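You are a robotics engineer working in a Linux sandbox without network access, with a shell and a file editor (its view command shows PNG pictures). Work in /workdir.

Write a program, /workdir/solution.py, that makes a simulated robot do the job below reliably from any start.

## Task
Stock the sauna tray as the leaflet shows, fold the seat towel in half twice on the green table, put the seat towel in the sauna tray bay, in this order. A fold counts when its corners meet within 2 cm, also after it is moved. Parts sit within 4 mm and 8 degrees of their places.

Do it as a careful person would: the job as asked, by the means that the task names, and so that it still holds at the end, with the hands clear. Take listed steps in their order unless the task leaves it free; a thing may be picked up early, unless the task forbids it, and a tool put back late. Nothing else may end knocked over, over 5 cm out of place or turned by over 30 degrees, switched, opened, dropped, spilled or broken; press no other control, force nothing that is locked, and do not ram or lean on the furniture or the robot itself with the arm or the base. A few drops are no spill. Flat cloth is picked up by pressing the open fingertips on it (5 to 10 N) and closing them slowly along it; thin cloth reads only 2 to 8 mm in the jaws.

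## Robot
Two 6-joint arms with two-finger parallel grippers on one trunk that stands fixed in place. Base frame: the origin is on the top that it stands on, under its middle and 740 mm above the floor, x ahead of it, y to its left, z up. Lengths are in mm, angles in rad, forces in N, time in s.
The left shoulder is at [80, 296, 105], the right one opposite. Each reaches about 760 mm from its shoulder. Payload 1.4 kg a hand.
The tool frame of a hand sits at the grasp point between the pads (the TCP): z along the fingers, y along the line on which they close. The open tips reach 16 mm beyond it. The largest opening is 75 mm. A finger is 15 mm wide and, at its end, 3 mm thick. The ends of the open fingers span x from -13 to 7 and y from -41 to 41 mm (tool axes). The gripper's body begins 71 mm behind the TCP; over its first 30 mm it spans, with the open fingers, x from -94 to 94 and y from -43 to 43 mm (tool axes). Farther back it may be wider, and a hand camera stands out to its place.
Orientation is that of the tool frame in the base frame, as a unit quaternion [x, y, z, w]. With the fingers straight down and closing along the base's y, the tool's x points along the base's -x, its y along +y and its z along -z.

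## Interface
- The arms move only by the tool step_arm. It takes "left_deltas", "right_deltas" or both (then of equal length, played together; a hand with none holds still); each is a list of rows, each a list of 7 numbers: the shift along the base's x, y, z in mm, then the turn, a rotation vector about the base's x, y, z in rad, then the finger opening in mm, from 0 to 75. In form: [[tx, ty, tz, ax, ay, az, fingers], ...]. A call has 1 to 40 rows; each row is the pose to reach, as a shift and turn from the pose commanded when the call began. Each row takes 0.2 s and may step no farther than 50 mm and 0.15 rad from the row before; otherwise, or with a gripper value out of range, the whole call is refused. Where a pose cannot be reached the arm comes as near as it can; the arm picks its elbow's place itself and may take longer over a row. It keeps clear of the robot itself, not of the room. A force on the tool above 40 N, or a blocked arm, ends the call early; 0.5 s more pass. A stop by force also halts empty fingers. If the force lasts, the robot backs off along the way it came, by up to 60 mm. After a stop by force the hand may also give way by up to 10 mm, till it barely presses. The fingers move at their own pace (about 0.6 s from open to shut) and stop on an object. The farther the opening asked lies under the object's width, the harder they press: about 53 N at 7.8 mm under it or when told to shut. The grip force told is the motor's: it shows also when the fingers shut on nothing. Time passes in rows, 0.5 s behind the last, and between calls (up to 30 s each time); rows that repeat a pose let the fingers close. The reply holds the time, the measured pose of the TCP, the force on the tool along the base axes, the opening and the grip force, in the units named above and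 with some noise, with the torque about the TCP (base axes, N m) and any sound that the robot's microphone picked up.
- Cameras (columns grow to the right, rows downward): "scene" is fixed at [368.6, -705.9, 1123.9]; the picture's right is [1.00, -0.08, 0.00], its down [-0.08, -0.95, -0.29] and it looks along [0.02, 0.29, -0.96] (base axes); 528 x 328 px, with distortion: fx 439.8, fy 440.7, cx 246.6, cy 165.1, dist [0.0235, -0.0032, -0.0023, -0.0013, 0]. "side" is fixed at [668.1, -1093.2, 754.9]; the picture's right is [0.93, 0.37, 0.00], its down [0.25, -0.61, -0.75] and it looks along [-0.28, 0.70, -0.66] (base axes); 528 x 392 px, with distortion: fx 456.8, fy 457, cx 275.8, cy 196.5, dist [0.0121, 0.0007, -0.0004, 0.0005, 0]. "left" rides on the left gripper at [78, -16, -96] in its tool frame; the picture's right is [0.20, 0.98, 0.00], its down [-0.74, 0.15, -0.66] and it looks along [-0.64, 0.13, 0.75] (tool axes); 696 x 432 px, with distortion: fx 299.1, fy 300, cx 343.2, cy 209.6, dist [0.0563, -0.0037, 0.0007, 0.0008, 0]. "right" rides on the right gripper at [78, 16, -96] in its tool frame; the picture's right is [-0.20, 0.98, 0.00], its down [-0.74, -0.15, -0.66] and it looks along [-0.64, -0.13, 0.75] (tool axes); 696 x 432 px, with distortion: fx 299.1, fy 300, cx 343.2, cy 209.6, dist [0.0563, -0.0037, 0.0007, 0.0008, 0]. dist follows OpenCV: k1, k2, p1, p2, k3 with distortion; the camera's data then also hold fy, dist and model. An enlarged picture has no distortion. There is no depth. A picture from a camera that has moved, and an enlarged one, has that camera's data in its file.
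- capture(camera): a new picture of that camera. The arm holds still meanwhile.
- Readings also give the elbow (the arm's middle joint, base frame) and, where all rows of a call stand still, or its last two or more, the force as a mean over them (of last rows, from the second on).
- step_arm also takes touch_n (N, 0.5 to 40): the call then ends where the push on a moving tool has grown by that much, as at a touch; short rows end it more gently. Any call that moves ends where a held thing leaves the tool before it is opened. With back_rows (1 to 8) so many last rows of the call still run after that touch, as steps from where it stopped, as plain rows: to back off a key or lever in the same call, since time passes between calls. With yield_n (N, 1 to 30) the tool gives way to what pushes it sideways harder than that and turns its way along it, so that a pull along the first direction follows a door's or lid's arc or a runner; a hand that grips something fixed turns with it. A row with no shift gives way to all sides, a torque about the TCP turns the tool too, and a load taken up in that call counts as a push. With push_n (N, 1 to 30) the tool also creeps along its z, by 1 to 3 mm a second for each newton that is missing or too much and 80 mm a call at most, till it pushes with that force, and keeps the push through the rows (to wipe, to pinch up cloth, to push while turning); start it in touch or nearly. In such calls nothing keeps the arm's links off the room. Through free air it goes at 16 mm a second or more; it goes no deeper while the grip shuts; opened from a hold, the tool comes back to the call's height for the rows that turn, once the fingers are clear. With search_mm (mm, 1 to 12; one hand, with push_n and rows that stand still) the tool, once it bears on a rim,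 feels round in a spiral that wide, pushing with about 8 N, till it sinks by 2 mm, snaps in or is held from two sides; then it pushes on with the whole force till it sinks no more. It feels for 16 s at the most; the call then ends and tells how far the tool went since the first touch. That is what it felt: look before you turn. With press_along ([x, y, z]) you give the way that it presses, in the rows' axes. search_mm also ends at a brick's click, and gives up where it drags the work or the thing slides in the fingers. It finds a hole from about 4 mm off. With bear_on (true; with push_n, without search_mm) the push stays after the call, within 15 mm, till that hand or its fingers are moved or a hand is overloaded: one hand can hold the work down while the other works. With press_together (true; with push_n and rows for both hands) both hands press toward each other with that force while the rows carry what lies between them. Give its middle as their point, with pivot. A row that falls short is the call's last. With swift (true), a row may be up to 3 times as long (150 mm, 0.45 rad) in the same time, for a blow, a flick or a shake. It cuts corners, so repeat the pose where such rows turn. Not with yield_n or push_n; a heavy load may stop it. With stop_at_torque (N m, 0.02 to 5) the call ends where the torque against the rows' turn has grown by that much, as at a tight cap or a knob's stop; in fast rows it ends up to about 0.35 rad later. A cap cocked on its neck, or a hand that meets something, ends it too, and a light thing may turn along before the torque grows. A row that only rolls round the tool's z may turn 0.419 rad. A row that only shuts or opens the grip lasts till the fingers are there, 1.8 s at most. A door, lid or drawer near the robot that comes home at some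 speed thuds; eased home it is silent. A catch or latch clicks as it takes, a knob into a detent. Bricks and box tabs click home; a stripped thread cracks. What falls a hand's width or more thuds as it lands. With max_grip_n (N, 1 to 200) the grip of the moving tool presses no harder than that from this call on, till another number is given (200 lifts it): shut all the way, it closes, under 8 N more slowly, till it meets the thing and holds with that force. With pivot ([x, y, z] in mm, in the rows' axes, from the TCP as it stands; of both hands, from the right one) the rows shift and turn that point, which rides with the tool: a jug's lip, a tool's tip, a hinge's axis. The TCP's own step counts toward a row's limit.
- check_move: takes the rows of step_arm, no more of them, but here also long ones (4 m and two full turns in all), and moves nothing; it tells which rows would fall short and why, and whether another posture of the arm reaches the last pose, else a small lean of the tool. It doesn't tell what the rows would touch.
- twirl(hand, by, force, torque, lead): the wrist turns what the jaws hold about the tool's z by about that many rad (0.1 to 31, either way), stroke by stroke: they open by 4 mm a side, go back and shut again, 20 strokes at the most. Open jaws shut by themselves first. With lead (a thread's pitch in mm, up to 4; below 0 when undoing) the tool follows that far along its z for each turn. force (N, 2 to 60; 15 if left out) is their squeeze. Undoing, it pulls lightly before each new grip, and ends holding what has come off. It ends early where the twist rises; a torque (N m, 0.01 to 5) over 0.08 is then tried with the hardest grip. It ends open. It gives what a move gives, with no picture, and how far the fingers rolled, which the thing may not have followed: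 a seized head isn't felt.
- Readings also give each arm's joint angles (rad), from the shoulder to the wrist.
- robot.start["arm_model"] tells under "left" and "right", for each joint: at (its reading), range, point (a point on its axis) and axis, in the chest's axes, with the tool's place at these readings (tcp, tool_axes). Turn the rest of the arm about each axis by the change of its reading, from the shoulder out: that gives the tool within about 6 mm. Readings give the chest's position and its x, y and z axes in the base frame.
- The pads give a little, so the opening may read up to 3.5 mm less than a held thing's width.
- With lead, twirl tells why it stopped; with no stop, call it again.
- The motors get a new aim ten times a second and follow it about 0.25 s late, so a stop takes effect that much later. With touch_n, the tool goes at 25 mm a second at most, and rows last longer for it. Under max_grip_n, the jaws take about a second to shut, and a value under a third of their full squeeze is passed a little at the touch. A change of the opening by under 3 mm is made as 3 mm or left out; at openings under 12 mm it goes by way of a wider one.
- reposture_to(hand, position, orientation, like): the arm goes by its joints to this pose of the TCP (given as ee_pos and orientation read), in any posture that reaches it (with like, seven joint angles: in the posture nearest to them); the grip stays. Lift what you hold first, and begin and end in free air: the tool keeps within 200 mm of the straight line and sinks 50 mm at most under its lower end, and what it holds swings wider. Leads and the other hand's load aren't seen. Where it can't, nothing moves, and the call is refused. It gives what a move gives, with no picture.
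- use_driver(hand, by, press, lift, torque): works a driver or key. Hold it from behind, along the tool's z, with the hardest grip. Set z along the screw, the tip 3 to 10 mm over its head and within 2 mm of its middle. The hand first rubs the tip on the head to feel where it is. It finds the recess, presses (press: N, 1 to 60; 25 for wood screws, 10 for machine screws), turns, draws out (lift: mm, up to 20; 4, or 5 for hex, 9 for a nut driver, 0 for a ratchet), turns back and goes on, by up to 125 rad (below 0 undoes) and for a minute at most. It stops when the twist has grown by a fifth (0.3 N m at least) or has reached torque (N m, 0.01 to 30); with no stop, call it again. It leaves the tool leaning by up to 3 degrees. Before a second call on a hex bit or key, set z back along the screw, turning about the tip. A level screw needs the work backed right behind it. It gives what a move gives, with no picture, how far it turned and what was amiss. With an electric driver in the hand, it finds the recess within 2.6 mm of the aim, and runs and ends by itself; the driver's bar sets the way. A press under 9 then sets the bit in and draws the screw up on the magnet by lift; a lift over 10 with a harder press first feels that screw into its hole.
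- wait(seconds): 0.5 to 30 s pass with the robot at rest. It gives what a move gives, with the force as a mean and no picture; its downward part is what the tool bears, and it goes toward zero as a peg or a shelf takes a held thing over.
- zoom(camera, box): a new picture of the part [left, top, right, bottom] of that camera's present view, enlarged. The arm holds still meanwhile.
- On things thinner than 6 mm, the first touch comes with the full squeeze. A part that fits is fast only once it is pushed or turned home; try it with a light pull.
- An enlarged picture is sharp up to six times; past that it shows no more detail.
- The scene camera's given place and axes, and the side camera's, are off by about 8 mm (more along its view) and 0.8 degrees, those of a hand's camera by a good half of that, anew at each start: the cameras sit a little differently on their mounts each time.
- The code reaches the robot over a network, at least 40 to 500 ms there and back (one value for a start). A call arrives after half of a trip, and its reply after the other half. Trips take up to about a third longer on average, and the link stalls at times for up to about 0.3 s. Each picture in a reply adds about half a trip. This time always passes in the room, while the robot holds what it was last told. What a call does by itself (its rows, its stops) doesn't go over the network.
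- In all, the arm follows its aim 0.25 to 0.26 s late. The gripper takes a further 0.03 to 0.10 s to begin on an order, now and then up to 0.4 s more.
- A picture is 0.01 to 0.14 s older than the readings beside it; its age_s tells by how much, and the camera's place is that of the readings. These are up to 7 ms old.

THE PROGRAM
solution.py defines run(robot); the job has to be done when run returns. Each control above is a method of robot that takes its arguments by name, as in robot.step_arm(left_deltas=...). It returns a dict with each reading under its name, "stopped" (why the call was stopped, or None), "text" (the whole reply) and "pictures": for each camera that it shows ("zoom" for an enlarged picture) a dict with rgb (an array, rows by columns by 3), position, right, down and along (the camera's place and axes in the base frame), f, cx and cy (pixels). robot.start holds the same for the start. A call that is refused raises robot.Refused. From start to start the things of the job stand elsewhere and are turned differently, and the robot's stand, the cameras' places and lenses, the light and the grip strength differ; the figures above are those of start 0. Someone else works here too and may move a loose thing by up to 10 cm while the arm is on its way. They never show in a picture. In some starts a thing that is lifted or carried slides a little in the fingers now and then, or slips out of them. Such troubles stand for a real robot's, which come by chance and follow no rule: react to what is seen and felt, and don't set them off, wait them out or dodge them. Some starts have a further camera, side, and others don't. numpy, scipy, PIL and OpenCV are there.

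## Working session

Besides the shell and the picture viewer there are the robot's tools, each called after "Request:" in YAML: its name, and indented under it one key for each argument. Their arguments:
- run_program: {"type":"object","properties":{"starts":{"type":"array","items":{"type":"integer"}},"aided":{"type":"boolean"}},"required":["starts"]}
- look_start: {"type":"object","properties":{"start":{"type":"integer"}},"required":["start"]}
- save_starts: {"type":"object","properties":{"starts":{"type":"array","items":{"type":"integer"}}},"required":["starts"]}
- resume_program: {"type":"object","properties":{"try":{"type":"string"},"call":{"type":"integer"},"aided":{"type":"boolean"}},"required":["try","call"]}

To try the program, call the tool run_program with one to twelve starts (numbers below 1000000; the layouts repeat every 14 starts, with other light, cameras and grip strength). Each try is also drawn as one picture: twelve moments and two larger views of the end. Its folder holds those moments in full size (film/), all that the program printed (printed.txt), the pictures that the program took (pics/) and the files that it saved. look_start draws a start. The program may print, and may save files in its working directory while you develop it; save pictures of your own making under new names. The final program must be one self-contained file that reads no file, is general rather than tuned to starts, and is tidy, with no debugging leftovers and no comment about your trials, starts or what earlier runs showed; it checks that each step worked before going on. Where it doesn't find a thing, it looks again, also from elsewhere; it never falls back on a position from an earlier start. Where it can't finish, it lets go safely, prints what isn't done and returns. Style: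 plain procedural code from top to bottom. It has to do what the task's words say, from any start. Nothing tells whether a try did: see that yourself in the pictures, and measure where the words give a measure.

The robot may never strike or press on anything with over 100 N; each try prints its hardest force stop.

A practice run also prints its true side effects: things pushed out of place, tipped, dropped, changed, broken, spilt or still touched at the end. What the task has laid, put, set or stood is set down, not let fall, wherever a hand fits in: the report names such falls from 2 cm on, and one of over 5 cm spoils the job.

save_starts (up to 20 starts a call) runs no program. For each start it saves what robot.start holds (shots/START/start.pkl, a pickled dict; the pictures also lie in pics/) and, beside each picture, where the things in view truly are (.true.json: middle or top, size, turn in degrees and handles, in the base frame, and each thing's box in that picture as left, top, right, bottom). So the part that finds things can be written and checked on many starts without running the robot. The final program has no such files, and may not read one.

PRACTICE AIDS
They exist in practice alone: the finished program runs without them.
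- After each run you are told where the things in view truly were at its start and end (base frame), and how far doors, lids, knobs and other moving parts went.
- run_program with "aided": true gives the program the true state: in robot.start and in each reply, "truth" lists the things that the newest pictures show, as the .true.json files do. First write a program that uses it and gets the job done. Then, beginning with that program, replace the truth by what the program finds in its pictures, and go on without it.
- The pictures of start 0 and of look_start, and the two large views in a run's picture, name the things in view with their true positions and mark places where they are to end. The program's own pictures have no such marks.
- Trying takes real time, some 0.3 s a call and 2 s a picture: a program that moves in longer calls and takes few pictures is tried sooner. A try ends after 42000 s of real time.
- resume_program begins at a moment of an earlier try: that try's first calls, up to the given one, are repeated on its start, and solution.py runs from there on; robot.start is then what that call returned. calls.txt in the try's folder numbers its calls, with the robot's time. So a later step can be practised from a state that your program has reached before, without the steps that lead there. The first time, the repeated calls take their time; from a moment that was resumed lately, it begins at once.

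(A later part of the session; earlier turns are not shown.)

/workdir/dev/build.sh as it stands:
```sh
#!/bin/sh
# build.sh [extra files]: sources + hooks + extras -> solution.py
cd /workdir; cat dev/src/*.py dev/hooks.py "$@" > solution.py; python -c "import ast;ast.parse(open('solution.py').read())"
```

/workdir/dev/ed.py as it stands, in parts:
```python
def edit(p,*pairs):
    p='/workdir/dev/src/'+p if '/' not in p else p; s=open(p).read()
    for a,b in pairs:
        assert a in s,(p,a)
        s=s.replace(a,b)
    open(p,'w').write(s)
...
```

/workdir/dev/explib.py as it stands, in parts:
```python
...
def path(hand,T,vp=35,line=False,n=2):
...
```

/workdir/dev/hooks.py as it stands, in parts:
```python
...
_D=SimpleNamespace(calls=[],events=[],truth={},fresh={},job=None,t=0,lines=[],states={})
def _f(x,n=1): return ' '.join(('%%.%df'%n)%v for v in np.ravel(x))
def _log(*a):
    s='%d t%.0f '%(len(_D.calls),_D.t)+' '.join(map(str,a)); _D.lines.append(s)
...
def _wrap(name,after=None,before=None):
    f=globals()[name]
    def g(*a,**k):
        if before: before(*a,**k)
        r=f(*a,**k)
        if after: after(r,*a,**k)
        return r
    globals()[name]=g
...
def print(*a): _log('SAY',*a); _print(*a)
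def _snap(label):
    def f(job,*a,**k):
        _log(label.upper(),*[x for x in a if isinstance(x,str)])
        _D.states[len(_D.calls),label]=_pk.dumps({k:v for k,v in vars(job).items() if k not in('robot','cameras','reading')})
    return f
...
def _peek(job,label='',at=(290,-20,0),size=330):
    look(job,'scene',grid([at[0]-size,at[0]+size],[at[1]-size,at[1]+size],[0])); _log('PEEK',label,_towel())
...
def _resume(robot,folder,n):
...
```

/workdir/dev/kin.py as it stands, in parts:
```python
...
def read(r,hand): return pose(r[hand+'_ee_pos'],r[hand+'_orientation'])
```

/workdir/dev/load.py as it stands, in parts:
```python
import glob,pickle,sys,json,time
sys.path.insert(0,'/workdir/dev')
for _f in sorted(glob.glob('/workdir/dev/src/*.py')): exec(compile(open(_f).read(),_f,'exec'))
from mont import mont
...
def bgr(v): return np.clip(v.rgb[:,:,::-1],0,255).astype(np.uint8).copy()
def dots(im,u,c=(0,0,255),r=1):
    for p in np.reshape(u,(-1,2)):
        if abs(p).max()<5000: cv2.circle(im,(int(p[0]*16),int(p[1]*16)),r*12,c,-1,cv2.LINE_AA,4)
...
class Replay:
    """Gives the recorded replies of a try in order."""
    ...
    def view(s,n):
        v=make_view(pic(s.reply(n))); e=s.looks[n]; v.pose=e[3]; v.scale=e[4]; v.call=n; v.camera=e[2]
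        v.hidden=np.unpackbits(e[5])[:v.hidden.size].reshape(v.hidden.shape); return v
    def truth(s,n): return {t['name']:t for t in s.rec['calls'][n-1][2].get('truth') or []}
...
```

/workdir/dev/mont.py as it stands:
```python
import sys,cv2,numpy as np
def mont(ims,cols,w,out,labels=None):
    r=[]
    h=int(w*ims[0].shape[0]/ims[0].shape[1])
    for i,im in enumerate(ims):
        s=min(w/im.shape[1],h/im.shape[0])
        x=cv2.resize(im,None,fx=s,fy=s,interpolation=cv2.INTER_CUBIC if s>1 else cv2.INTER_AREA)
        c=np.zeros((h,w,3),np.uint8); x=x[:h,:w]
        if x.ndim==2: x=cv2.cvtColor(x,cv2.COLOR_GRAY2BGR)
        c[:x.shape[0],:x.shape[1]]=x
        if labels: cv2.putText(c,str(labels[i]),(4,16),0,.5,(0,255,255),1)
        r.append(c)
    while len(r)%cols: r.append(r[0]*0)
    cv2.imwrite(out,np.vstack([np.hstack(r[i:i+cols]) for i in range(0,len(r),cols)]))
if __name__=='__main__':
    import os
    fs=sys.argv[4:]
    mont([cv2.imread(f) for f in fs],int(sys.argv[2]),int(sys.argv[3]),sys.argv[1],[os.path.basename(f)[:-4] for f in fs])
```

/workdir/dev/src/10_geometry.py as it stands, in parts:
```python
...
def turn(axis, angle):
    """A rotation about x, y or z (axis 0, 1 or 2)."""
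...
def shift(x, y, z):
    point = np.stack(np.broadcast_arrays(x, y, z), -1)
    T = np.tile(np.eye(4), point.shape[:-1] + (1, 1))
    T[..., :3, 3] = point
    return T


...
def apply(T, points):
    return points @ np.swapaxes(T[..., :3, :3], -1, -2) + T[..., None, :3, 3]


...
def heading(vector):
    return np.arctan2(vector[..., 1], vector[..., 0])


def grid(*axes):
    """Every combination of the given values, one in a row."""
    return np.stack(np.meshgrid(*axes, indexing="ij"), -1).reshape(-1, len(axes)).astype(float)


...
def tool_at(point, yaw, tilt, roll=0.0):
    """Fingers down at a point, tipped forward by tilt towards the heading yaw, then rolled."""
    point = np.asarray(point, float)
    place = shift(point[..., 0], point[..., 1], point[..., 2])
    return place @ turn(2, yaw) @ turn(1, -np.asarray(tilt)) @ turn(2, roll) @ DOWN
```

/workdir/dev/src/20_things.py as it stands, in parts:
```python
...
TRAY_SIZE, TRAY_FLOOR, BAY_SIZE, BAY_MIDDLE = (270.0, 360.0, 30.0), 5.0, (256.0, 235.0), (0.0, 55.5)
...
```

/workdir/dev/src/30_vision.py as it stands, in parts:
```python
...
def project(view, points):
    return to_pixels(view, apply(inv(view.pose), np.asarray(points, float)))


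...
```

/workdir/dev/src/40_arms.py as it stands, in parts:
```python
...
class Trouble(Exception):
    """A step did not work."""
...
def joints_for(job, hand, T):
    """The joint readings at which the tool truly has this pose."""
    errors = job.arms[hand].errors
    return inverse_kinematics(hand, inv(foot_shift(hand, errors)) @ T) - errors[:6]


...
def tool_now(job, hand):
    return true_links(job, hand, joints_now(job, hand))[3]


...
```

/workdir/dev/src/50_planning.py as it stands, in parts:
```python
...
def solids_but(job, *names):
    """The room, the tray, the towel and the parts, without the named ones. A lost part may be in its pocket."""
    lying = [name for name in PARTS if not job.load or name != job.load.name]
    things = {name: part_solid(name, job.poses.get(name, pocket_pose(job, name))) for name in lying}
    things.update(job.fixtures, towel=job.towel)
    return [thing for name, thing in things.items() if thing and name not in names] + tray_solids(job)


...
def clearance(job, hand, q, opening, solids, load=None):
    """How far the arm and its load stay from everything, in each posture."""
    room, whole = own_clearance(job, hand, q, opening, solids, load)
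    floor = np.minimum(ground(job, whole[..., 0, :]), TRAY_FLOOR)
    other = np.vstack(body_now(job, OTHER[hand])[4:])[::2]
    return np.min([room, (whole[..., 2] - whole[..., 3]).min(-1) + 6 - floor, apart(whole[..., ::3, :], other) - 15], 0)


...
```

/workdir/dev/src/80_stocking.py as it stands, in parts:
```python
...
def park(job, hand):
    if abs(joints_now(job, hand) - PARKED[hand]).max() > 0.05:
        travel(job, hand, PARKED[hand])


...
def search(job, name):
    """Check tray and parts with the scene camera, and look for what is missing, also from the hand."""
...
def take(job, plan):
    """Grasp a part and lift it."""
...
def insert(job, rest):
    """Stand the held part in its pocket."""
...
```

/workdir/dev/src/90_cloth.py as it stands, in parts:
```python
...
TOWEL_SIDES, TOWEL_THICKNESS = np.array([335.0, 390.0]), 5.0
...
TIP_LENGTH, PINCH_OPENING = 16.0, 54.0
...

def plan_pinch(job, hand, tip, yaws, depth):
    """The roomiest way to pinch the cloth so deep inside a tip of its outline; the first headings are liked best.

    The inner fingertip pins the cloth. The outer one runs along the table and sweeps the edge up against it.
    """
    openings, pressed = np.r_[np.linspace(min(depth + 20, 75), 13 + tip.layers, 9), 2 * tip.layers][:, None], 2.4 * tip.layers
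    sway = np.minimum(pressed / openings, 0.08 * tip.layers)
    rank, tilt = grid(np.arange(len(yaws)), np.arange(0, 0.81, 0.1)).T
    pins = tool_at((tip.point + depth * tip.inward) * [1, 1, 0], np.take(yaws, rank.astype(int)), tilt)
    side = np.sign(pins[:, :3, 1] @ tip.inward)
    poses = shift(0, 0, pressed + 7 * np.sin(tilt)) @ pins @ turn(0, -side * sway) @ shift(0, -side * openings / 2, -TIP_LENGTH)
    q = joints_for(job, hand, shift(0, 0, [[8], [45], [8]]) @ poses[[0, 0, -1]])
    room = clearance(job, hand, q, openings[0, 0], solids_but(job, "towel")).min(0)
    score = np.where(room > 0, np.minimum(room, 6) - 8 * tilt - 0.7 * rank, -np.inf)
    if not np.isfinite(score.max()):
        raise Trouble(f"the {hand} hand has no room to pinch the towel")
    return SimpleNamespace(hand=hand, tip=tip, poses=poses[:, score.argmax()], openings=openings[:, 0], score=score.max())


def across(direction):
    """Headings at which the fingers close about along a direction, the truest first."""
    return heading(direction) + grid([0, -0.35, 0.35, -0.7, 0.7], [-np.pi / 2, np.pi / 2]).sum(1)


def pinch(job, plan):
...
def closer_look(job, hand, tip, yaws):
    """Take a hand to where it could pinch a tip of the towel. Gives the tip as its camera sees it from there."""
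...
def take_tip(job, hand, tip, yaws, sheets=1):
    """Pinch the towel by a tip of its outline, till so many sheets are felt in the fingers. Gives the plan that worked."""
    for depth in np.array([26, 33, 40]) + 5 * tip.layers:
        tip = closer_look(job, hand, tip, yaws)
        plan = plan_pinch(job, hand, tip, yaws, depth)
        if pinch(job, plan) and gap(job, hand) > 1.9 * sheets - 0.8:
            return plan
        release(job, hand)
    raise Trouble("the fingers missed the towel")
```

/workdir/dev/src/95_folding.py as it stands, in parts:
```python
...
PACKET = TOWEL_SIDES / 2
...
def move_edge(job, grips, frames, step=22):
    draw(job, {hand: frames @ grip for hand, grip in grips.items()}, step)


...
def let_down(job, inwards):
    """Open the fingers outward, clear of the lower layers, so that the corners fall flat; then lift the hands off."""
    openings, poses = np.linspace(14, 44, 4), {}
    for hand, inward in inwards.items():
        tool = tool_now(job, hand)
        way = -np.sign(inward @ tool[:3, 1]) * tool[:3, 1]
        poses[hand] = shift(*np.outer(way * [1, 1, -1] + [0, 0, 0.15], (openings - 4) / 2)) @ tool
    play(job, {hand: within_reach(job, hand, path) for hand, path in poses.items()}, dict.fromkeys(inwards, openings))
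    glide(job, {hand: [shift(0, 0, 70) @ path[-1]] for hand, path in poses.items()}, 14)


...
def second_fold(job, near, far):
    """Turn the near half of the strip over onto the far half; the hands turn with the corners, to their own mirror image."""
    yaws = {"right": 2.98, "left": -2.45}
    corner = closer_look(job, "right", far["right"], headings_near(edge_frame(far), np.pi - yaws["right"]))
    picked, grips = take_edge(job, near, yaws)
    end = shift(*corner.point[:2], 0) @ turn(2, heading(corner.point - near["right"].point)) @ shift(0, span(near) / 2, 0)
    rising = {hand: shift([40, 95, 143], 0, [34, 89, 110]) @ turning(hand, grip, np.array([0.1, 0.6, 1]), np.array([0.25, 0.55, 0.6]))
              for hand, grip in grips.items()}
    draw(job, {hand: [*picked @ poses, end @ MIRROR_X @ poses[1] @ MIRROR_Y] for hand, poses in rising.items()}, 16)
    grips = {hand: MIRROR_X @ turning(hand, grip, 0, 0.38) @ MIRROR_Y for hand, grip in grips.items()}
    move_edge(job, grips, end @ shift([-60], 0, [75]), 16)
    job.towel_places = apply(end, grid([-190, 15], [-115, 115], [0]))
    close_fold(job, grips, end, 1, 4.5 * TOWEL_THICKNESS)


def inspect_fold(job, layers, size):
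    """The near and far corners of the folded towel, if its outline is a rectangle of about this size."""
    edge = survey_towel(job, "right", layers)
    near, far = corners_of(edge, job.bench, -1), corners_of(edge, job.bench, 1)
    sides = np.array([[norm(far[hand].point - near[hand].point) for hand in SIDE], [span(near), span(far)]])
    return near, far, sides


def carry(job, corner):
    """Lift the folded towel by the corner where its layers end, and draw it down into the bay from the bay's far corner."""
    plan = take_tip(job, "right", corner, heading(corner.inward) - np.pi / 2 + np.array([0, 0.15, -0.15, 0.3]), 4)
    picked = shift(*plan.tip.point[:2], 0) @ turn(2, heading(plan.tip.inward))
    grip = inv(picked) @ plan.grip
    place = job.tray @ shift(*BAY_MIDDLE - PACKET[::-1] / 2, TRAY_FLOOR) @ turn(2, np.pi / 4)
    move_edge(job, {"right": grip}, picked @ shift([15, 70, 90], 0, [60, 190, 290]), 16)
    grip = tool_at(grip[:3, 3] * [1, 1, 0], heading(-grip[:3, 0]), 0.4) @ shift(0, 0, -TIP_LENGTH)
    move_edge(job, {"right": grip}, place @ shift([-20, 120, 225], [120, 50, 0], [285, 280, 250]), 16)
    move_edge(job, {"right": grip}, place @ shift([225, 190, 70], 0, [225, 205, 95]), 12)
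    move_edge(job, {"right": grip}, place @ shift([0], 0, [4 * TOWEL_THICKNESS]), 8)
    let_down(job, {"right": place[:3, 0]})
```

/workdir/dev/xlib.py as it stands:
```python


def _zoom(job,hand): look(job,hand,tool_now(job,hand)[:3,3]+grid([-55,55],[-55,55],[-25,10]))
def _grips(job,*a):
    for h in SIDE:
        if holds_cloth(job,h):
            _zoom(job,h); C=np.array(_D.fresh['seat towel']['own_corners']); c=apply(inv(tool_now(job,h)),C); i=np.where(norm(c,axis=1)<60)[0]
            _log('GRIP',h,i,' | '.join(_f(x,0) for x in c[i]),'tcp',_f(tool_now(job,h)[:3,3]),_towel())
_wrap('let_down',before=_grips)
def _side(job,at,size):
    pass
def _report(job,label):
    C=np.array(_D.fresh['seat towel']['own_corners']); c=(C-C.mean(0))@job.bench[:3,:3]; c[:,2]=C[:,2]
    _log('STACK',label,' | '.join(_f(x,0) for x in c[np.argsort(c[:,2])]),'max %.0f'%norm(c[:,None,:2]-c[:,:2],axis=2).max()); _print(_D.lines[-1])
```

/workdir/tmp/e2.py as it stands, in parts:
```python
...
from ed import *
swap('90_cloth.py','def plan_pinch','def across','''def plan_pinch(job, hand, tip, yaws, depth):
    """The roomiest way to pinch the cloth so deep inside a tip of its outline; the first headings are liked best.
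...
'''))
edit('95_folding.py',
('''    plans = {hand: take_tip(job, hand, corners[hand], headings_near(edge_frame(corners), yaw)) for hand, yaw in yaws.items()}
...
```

View /workdir/tmp/m.png

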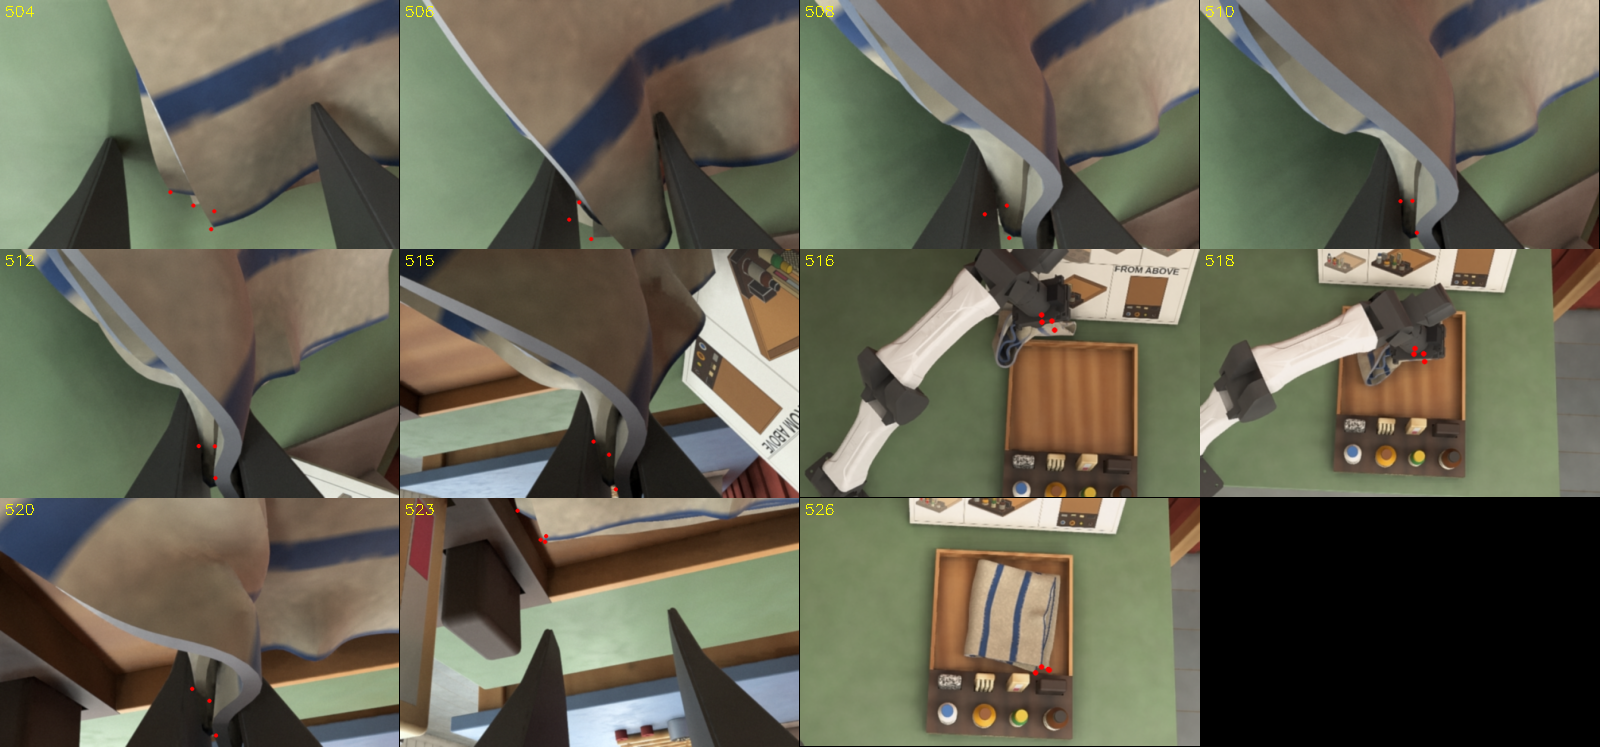

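```bash
cd /workdir
cat dev/ed.py; python - <<'E'
import sys; sys.path.insert(0,'/workdir/dev')
from ed import *
import os; os.chdir('/workdir/dev/src')
s=open('90_cloth.py').read()
a=s.index('def plan_pinch'); b=s.index('def across')
s=s[:a]+'''def plan_pinch(job, hand, tip, yaws, depth):
    """The roomiest way to pinch the cloth so deep inside a tip of its outline; the first headings are liked best.

    The inner fingertip pins the cloth. The outer one runs along the table and scoops the edge up against it,
    for which the hand leans more as the fingers close. Each further layer needs more length to bend round the others.
    """
    pressed, further = 2.7 * tip.layers, 7 * (tip.layers - 1)
    openings = np.r_[np.linspace(min(depth + further + 20, 75), 13 + tip.layers, 7 + 2 * tip.layers), 2.5 * tip.layers][:, None]
    sway = np.minimum(pressed / openings, 0.16 * tip.layers)
    rank, tilt = grid(np.arange(len(yaws)), np.arange(0, 0.81, 0.1)).T
    pins = tool_at((tip.point + depth * tip.inward) * [1, 1, 0], np.take(yaws, rank.astype(int)), tilt)
    side = np.sign(pins[:, :3, 1] @ tip.inward)
    poses = shift(0, 0, pressed + 7 * np.sin(tilt)) @ pins @ shift(0, side * further, 0) @ turn(0, -side * sway)
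    poses = poses @ shift(0, -side * openings / 2, -TIP_LENGTH)
    q = joints_for(job, hand, shift(0, 0, [[8], [45], [8]]) @ poses[[0, 0, -1]])
    room = np.min([*clearance(job, hand, q[:2], openings[0, 0], solids_but(job, "towel")),
                   clearance(job, hand, q[2], openings[-1, 0], solids_but(job, "towel"))], 0)
    score = np.where(room > 0, np.minimum(room, 6) - 8 * tilt - 0.7 * rank, -np.inf)
    if not np.isfinite(score.max()):
        raise Trouble(f"the {hand} hand has no room to pinch the towel")
    return SimpleNamespace(hand=hand, tip=tip, poses=poses[:, score.argmax()], openings=openings[:, 0], score=score.max())


'''+s[b:]
open('90_cloth.py','w').write(s)
s=open('95_folding.py').read()
a=s.index('def carry')
s=s[:a]+'''def carry(job, corner):
    """Scoop up the corner where the folded towel's layers end, and draw it over the bay's wall to its opposite corner."""
    plan = take_tip(job, "right", corner, heading(corner.inward) - 0.75 * np.pi + np.array([0, 0.15, -0.15]), 4)
    picked = shift(*plan.tip.point[:2], 0) @ turn(2, heading(plan.tip.inward) - 0.75 * np.pi)
    place = job.tray @ shift(*BAY_MIDDLE + PACKET * [0.5, -0.5] - [0, 5], TRAY_FLOOR)
    grip = inv(picked) @ plan.grip
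    move_edge(job, {"right": grip}, picked @ shift([0], -10, 30), 8)
    grip = tool_at((grip @ shift(0, 0, TIP_LENGTH))[:3, 3] * [1, 1, 0], heading(-grip[:3, 0]), 0.4) @ shift(0, 0, -TIP_LENGTH)
    move_edge(job, {"right": grip}, np.array([picked @ shift(40, -40, 110), *place @ shift([-150, -50], [160, 48], [130, 70])]), 14)
    move_edge(job, {"right": grip}, place @ shift([0], 0, 4 * TOWEL_THICKNESS), 8)
    let_down(job, {"right": place[:3, 1]})
'''
open('95_folding.py','w').write(s)
E
cat > dev/x6.py <<'E'
def _main(robot):
    job=_resume(robot,'049_start2',433)
    near,far,sides=inspect_fold(job,2,0); _log('SIDES',_f(sides)); _report(job,'fold1')
    second_fold(job,near,far)
    near,far,sides=inspect_fold(job,4,0); _log('SIDES',_f(sides)); _report(job,'fold2')
    _peek(job,at=(390,-100,0),size=130)
    _snap('fold2done')(job)
    carry(job,far['right'])
    park(job,'right')
    _peek(job,at=(540,-460,0),size=180); _report(job,'bay')
    _snap('end')(job)
E
cat >> dev/xlib.py <<'E'
def _after_pinch(r,job,p):
    h=p.hand; _zoom(job,h); C=np.array(_D.fresh['seat towel']['own_corners']); c=apply(inv(tool_now(job,h)),C); i=np.where(norm(c,axis=1)<70)[0]
    _log('TOOK',h,i,' | '.join(_f(x,0) for x in c[i]))
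_wrap('pinch',_after_pinch)
E
cat > dev/gm.py <<'E'
exec(open('/workdir/dev/load.py').read())
import re
R=Replay(sys.argv[1]); pat=re.compile(sys.argv[2] if len(sys.argv)>2 else ' (TOOK|GRIP|PEEK)')
A=open(R.folder+'/log.txt').readlines()
print(''.join(l.split(' TRUE')[0].rstrip()[:150]+'\n' for l in A if re.search(' (TOOK|GRIP|STACK|PINCHED|SIDES|CRASH|SAY)',l)))
ims=[];ns=[int(l.split()[0]) for l in A if pat.search(l)]
for n in ns:
    v=R.view(n); im=bgr(v)
    try: dots(im,project(v,np.array(R.truth(n)['seat towel']['own_corners'])),r=4)
    except Exception: pass
    ims.append(im)
mont(ims,4,400,'/workdir/tmp/m.png',list(map(str,ns)))
E
sh dev/build.sh dev/xlib.py dev/x6.py
```

```text
def edit(p,*pairs):
    p='/workdir/dev/src/'+p if '/' not in p else p; s=open(p).read()
    for a,b in pairs:
        assert a in s,(p,a)
        s=s.replace(a,b)
    open(p,'w').write(s)
def swap(p,start,end,new):
    p='/workdir/dev/src/'+p; s=open(p).read()
    a=s.index(start); b=s.index(end,a+1) if end else len(s)
    open(p,'w').write(s[:a]+new+s[b:])
```

Request:
resume_program:
  try: "049_start2"
  call: 476
  aided: true

```text
start 2: the program ran to its end; ended at 1037 s after 69 calls; force stops 0; side effects: none; picture: runs/055_start2/film.png
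truly, at the start (base frame, mm): tar shampoo bottle middle [453.0, -198.0, 57.0], turned -25.0 degrees; lotion bottle middle [154.0, -330.0, 52.0], turned 131.0 degrees; birch scent bottle middle [250.0, -316.0, 49.0], turned -47.0 degrees; sauna honey bottle middle [179.0, -428.0, 40.0], turned -138.0 degrees; tar soap bar middle [300.0, -375.0, 35.0], turned 103.0 degrees; sauna sand timer middle [482.0, -267.0, 9.0], turned -44.0 degrees; nail brush middle [354.0, -253.0, 43.0], turned -136.0 degrees; pumice stone middle [242.0, -461.0, 38.0], turned 78.0 degrees; seat towel middle [217.0, -139.0, 21.0], its own corners [[182.0, -137.0, 3.0], [99.0, -172.0, 3.0], [236.0, -263.0, 3.0], [270.0, 8.0, 3.0]], 29% lying open; green table top [375.0, -191.0, 0.0], turned -45.0 degrees; sauna tray bay top [541.0, -463.0, 5.0], turned -45.0 degrees; sauna tray middle [502.0, -502.0, 15.0], turned -45.0 degrees
truly, at the end (base frame, mm): tar shampoo bottle middle [466.0, -675.0, 63.0], turned -69.0 degrees; lotion bottle middle [330.0, -537.0, 58.0], turned 11.0 degrees; birch scent bottle middle [420.0, -629.0, 55.0], turned 147.0 degrees; sauna honey bottle middle [378.0, -584.0, 46.0], turned 117.0 degrees; tar soap bar middle [504.0, -628.0, 41.0], turned 135.0 degrees; sauna sand timer middle [458.0, -583.0, 71.0], turned -45.0 degrees; nail brush middle [418.0, -540.0, 49.0], turned -45.0 degrees; pumice stone middle [372.0, -497.0, 44.0], turned 134.0 degrees; seat towel middle [546.0, -466.0, 19.0], its own corners [[551.0, -576.0, 28.0], [566.0, -585.0, 9.0], [547.0, -591.0, 9.0], [534.0, -588.0, 10.0]], 26% lying open; green table top [375.0, -191.0, 0.0], turned -45.0 degrees; sauna tray bay top [541.0, -463.0, 5.0], turned -45.0 degrees
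442 t899 STACK fold1 -168 -8 3 | 167 10 3 | 164 9 9 | -163 -11 19 max 336
479 t987 STACK fold2 6 2 3 | -5 -14 8 | 3 -0 9 | -3 12 21 max 26
502 t1036 STACK bay 15 7 9 | 0 -6 9 | -13 -9 10 | -2 9 28 max 32
502 t1036 END cpu 3 8
```

```bash
cd /workdir && python dev/gm.py 055_start2
```

```text
442 t899 SIDES 346.2 332.0 207.0 197.9
442 t899 STACK fold1 -168 -8 3 | 167 10 3 | 164 9 9 | -163 -11 19 max 336
453 t926 PINCHED right 4.6 5.3 2.6 1.6 yaw -209 lean 18
454 t926 TOOK right [0 3] -12 0 10 | -9 -0 -16
463 t943 PINCHED left 4.6 4.4 -3.5 -0.4 yaw -160 lean 18
464 t943 TOOK left []
471 t968 GRIP left []  tcp 479.3 -50.9 38.8
472 t968 GRIP right [0 1 2 3] -20 4 6 | -20 -40 39 | -19 -38 33 | -9 3 -20 tcp 415.5 -205.6 43.3
479 t987 SIDES 163.3 145.5 196.7 204.4
479 t987 STACK fold2 6 2 3 | -5 -14 8 | 3 -0 9 | -3 12 21 max 26
490 t1009 PINCHED right 9.5 3.6 5.8 0.6 yaw -28 lean 37
491 t1009 TOOK right [0 1 2 3] -34 5 -17 | -39 -13 -0 | -41 -5 7 | -35 -4 -3
497 t1025 GRIP right [0 1 2 3] -34 4 -15 | -41 -15 12 | -40 -7 13 | -34 -4 -3 tcp 537.1 -525.7 41.4
502 t1036 STACK bay 15 7 9 | 0 -6 9 | -13 -9 10 | -2 9 28 max 32
```

View /workdir/tmp/m.png

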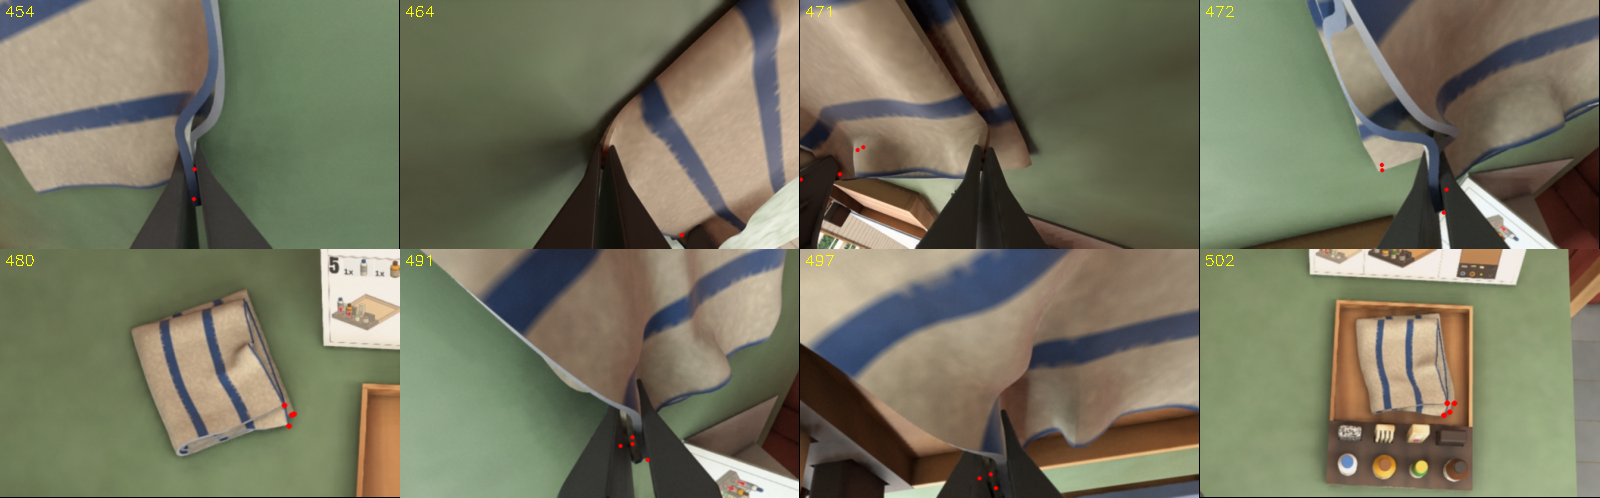

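```bash
cd /workdir && awk '$1>=443 && $1<=455' runs/055_start2/log.txt | cut -c1-170; cat > tmp/v.py <<'E'
exec(open('/workdir/dev/load.py').read())
R=Replay(sys.argv[1]); ims=[];ns=list(map(int,sys.argv[4:]))
for n in ns:
    v=R.view(n); im=bgr(v)
    try: dots(im,project(v,np.array(R.truth(n)['seat towel']['own_corners'])),r=3)
    except Exception: pass
    ims.append(im)
mont(ims,int(sys.argv[2]),int(sys.argv[3]),'/workdir/tmp/m.png',list(map(str,ns)))
E
cp tmp/v.py dev/v.py; python dev/v.py 055_start2 2 696 454 472 480 502; ls runs/055_start2/pics | head -5; ls shots/2/pics
```

```text
443 t905   step r 20 d 533.9 15.2 -151.6 at 368 -539 180 F -1 1 -1 gap 75.1 0.0  
444 t908   step r 11 d 45.3 303.8 -113.4 at 411 -234 70 F -1 0 -0 gap 75.1 0.0  
445 t908  outline right 298 TRUE 129 -114 3 | 440 -241 3 | 437 -241 9 | 132 -119 19 open 0.52
445 t908  corner 436 -240 square 96 runs [86 58] true#2 err -0.6 0.9 1.0
445 t908 TAKE_TIP right
446 t913   step r 20 d -194.1 113.6 11.3 at 216 -122 78 F 1 1 -0 gap 75.1 0.1  
447 t915   step r 9 d -71.0 5.0 -11.0 at 146 -118 66 F 0 0 0 gap 75.1 0.1  
448 t915  outline right 339 TRUE 129 -114 3 | 440 -241 3 | 437 -241 9 | 132 -119 19 open 0.52
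448 t915  corner 122 -120 square 84 runs [70 66] true#0 err -6.6 -6.5 7.0
448 t915 PINCH
449 t918   step r 4 d -3.3 -5.1 -29.8 at 143 -123 37 F 0 0 0 gap 62.9 0.0  
450 t920   step r 8 d 0.0 0.0 0.0 at 143 -122 22 F -2 0 11 gap 62.9 0.1 {'push_n': 7} 
451 t921   step r 4 d 0.0 0.0 0.0 at 143 -122 22 F -1 0 9 gap 62.9 0.1 {'push_n': 7} 
452 t924   step r 11 d 9.8 17.8 0.5 at 156 -104 23 F -1 -1 6 gap 14.3 0.7 {'push_n': 7} 
453 t926   step r 3 d 2.3 4.1 1.6 at 161 -99 26 F -1 -1 8 gap 4.6 56.2 {'max_grip_n': 200} 
453 t926 PINCHED right 4.6 5.3 2.6 1.6 yaw -209 lean 18
454 t926 TOOK right [0 3] -12 0 10 | -9 -0 -16
454 t926 TAKE_TIP left
455 t931   step l 20 d 22.1 -140.7 -200.2 at 189 62 85 F 1 -0 1 gap 74.8 0.1  
542_scene.json
542_scene.png
543_left.json
543_left.png
544_right.json
000_left.json
000_left.png
000_left.true.json
000_right.json
000_right.png
000_right.true.json
000_scene.json
000_scene.png
000_scene.true.json
000_side.json
000_side.png
000_side.true.json
```

View /workdir/tmp/m.png

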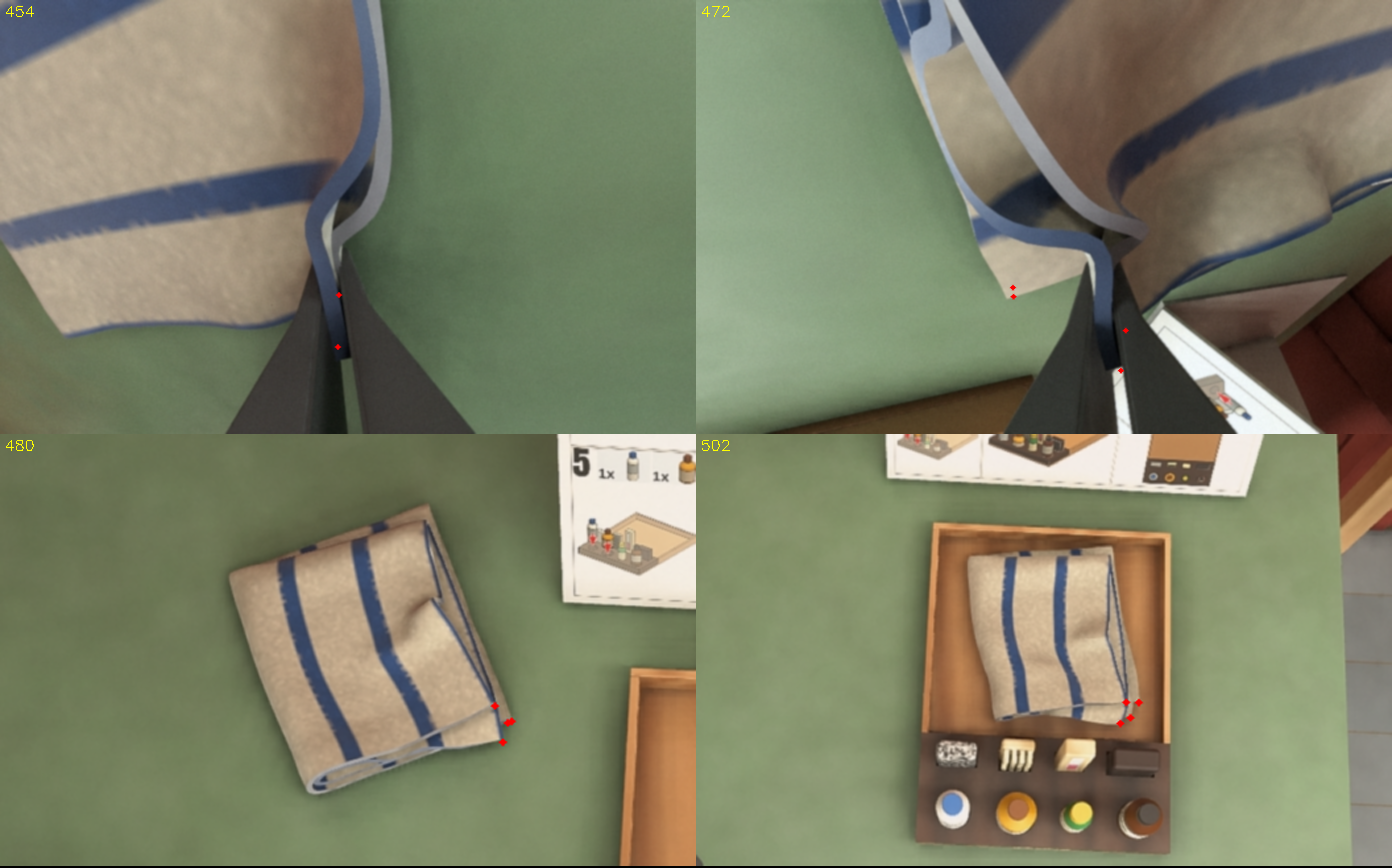

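```bash
cd /workdir
python - <<'E'
import sys; sys.path.insert(0,'/workdir/dev')
from ed import *
edit('90_cloth.py',("2.7 * tip.layers, 7 * (tip.layers - 1)","2.7 * tip.layers, getattr(tip, 'further', 7 * (tip.layers - 1))"),
 ("        tip = closer_look(job, hand, tip, yaws)\n","        tip = closer_look(job, hand, tip, yaws)\n        if sheets == 2: tip.further = FURTHER\n"))
E
cat > dev/x6.py <<'E'
FURTHER=22
def _main(robot):
    job=_resume(robot,'049_start2',433)
    near,far,sides=inspect_fold(job,2,0); _log('SIDES',_f(sides)); _report(job,'fold1')
    second_fold(job,near,far)
    _zoom(job,'right'); _log('PEEK')
    near,far,sides=inspect_fold(job,4,0); _log('SIDES',_f(sides)); _report(job,'fold2')
    _peek(job,at=(390,-100,0),size=130)
    _snap('fold2done')(job)
    carry(job,far['right'])
    park(job,'right')
    _peek(job,at=(540,-460,0),size=180); job.bench=job.tray; _report(job,'bay')
    _snap('end')(job)
E
sh dev/build.sh dev/xlib.py dev/x6.py
```

```text
(no output)
```

Request:
resume_program:
  try: "049_start2"
  call: 476
  aided: true

```text
start 2: the program ran to its end; ended at 1037 s after 70 calls; force stops 0; side effects: none; picture: runs/056_start2/film.png
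truly, at the start (base frame, mm): tar shampoo bottle middle [453.0, -198.0, 57.0], turned -25.0 degrees; lotion bottle middle [154.0, -330.0, 52.0], turned 131.0 degrees; birch scent bottle middle [250.0, -316.0, 49.0], turned -47.0 degrees; sauna honey bottle middle [179.0, -428.0, 40.0], turned -138.0 degrees; tar soap bar middle [300.0, -375.0, 35.0], turned 103.0 degrees; sauna sand timer middle [482.0, -267.0, 9.0], turned -44.0 degrees; nail brush middle [354.0, -253.0, 43.0], turned -136.0 degrees; pumice stone middle [242.0, -461.0, 38.0], turned 78.0 degrees; seat towel middle [217.0, -139.0, 21.0], its own corners [[182.0, -137.0, 3.0], [99.0, -172.0, 3.0], [236.0, -263.0, 3.0], [270.0, 8.0, 3.0]], 29% lying open; green table top [375.0, -191.0, 0.0], turned -45.0 degrees; sauna tray bay top [541.0, -463.0, 5.0], turned -45.0 degrees; sauna tray middle [502.0, -502.0, 15.0], turned -45.0 degrees
truly, at the end (base frame, mm): tar shampoo bottle middle [466.0, -675.0, 63.0], turned -69.0 degrees; lotion bottle middle [330.0, -537.0, 58.0], turned 11.0 degrees; birch scent bottle middle [420.0, -629.0, 55.0], turned 147.0 degrees; sauna honey bottle middle [378.0, -584.0, 46.0], turned 117.0 degrees; tar soap bar middle [504.0, -628.0, 41.0], turned 135.0 degrees; sauna sand timer middle [458.0, -583.0, 71.0], turned -45.0 degrees; nail brush middle [418.0, -540.0, 49.0], turned -45.0 degrees; pumice stone middle [372.0, -497.0, 44.0], turned 134.0 degrees; seat towel middle [531.0, -469.0, 18.0], its own corners [[536.0, -581.0, 32.0], [542.0, -593.0, 9.0], [539.0, -591.0, 15.0], [522.0, -595.0, 14.0]], 26% lying open; green table top [375.0, -191.0, 0.0], turned -45.0 degrees; sauna tray bay top [541.0, -463.0, 5.0], turned -45.0 degrees
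442 t899 STACK fold1 -168 -8 3 | 167 10 3 | 164 9 9 | -163 -11 19 max 336
482 t989 STACK fold2 4 4 3 | 1 2 8 | -4 -15 17 | -1 9 31 max 25
503 t1037 STACK bay 7 3 9 | -5 -13 14 | 4 2 15 | -6 7 32 max 20
503 t1037 END cpu 3 8
```

```bash
cd /workdir && python dev/gm.py 056_start2 ' (TOOK r|GRIP r|PEEK)'
```

```text
442 t899 SIDES 346.2 332.0 207.0 197.9
442 t899 STACK fold1 -168 -8 3 | 167 10 3 | 164 9 9 | -163 -11 19 max 336
454 t926 PINCHED right 7.3 5.8 0.5 0.8 yaw -209 lean 18
455 t926 TOOK right [0 3] -18 2 12 | -15 2 -3
465 t945 PINCHED left 5.1 2.9 -3.4 -0.3 yaw -158 lean 19
466 t945 TOOK left []
473 t969 GRIP left []  tcp 479.8 -54.2 42.6
474 t969 GRIP right [0 3] -26 8 10 | -21 5 -6 tcp 417.0 -192.7 42.6
482 t989 SIDES 161.5 146.6 196.2 209.9
482 t989 STACK fold2 4 4 3 | 1 2 8 | -4 -15 17 | -1 9 31 max 25
491 t1009 PINCHED right 11.1 4.2 6.5 0.0 yaw -34 lean 37
492 t1009 TOOK right [0 1 2 3] -31 4 -24 | -38 -7 13 | -42 -6 7 | -29 -3 -3
498 t1025 GRIP right [0 1 2 3] -30 5 -23 | -36 -9 16 | -37 -9 11 | -28 -3 -5 tcp 533.3 -527.1 40.4
503 t1037 STACK bay 7 3 9 | -5 -13 14 | 4 2 15 | -6 7 32 max 20
```

View /workdir/tmp/m.png

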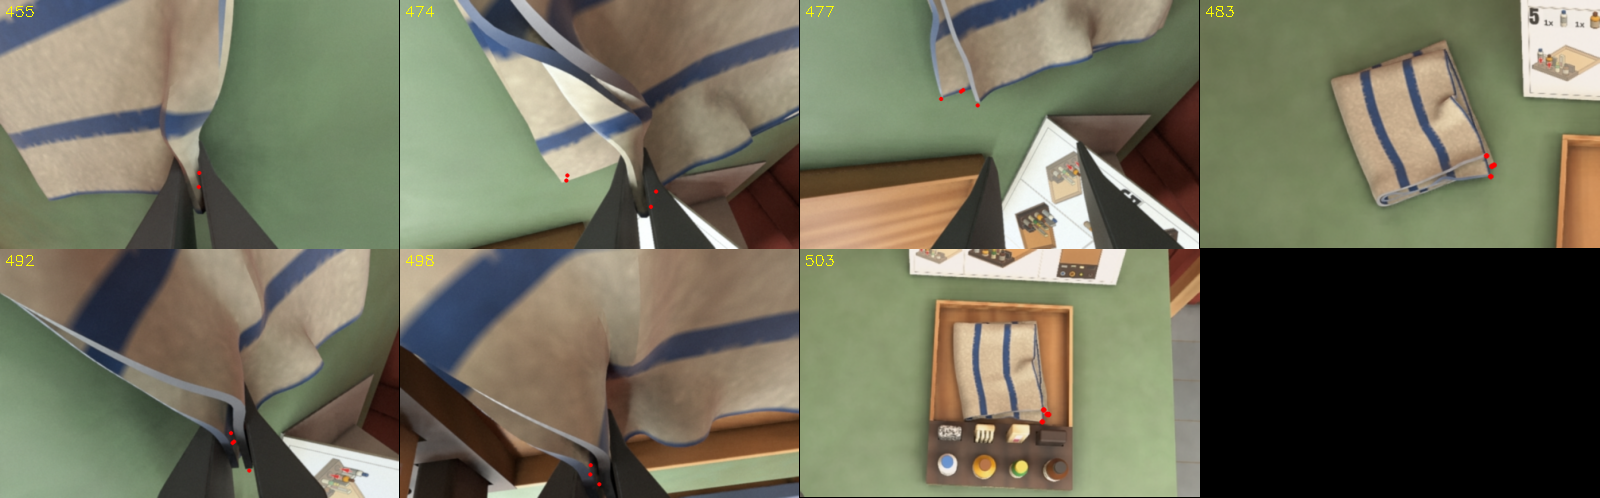

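```bash
cd /workdir
python - <<'E'
import sys; sys.path.insert(0,'/workdir/dev')
from ed import *
edit('95_folding.py',("    move_edge(job, grips, end @ shift([-60], 0, [75]), 16)\n","    grips[\"right\"] = grips[\"right\"] @ shift(0, 0, TIP_LENGTH) @ turn(0, -0.55) @ shift(0, 0, -TIP_LENGTH)\n    move_edge(job, grips, end @ shift([-60], 0, [75]), 16)\n"),
 ("[shift(0, 0, 70) @ path[-1]]","[shift(0, 0, 20) @ path[-1] @ shift(0, 0, -50)]"))
E
sh dev/build.sh dev/xlib.py dev/x6.py
```

```text
(no output)
```

Request:
resume_program:
  try: "049_start2"
  call: 476
  aided: true

```text
start 2: the program ran to its end; ended at 1038 s after 71 calls; force stops 0; side effects: none; picture: runs/057_start2/film.png
truly, at the start (base frame, mm): tar shampoo bottle middle [453.0, -198.0, 57.0], turned -25.0 degrees; lotion bottle middle [154.0, -330.0, 52.0], turned 131.0 degrees; birch scent bottle middle [250.0, -316.0, 49.0], turned -47.0 degrees; sauna honey bottle middle [179.0, -428.0, 40.0], turned -138.0 degrees; tar soap bar middle [300.0, -375.0, 35.0], turned 103.0 degrees; sauna sand timer middle [482.0, -267.0, 9.0], turned -44.0 degrees; nail brush middle [354.0, -253.0, 43.0], turned -136.0 degrees; pumice stone middle [242.0, -461.0, 38.0], turned 78.0 degrees; seat towel middle [217.0, -139.0, 21.0], its own corners [[182.0, -137.0, 3.0], [99.0, -172.0, 3.0], [236.0, -263.0, 3.0], [270.0, 8.0, 3.0]], 29% lying open; green table top [375.0, -191.0, 0.0], turned -45.0 degrees; sauna tray bay top [541.0, -463.0, 5.0], turned -45.0 degrees; sauna tray middle [502.0, -502.0, 15.0], turned -45.0 degrees
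truly, at the end (base frame, mm): tar shampoo bottle middle [466.0, -675.0, 63.0], turned -69.0 degrees; lotion bottle middle [330.0, -537.0, 58.0], turned 11.0 degrees; birch scent bottle middle [420.0, -629.0, 55.0], turned 147.0 degrees; sauna honey bottle middle [378.0, -584.0, 46.0], turned 117.0 degrees; tar soap bar middle [504.0, -628.0, 41.0], turned 135.0 degrees; sauna sand timer middle [458.0, -583.0, 71.0], turned -45.0 degrees; nail brush middle [418.0, -540.0, 49.0], turned -45.0 degrees; pumice stone middle [372.0, -497.0, 44.0], turned 134.0 degrees; seat towel middle [551.0, -470.0, 17.0], its own corners [[543.0, -581.0, 28.0], [533.0, -597.0, 9.0], [527.0, -593.0, 14.0], [531.0, -594.0, 19.0]], 26% lying open; green table top [375.0, -191.0, 0.0], turned -45.0 degrees; sauna tray bay top [541.0, -463.0, 5.0], turned -45.0 degrees
442 t899 STACK fold1 -168 -8 3 | 167 10 3 | 164 9 9 | -163 -11 19 max 336
480 t986 STACK fold2 0 -4 3 | -1 -6 8 | 2 -4 14 | -2 14 22 max 21
504 t1038 STACK bay 4 -4 9 | -3 -6 14 | 0 -4 19 | -1 14 28 max 20
504 t1038 END cpu 3 8
```

```bash
cd /workdir && python dev/gm.py 057_start2 ' (TOOK r|GRIP r|PEEK)'
```

```text
442 t899 SIDES 343.0 327.3 200.7 202.4
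442 t899 STACK fold1 -168 -8 3 | 167 10 3 | 164 9 9 | -163 -11 19 max 336
454 t926 PINCHED right 4.6 5.8 3.9 2.5 yaw -210 lean 18
455 t926 TOOK right [0 3] -15 1 -2 | -12 -1 -22
463 t943 PINCHED left 6.8 2.5 0.1 -2.3 yaw -157 lean 22
464 t943 TOOK left []
471 t966 GRIP left []  tcp 467.4 -68.9 44.7
472 t966 GRIP right [0 1 2 3] -22 5 -5 | -16 -51 4 | -17 -48 -1 | -9 3 -25 tcp 416.7 -201.0 36.8
480 t986 SIDES 162.8 154.9 197.0 193.8
480 t986 STACK fold2 0 -4 3 | -1 -6 8 | 2 -4 14 | -2 14 22 max 21
492 t1010 PINCHED right 11.6 2.9 5.3 0.9 yaw -25 lean 37
493 t1010 TOOK right [0 1 2 3] -30 6 -19 | -35 -4 10 | -33 -5 1 | -31 -2 -31
499 t1026 GRIP right [0 1 2 3] -30 5 -17 | -35 -7 14 | -31 -6 1 | -31 -3 -30 tcp 539.2 -529.4 38.3
504 t1038 STACK bay 4 -4 9 | -3 -6 14 | 0 -4 19 | -1 14 28 max 20
```

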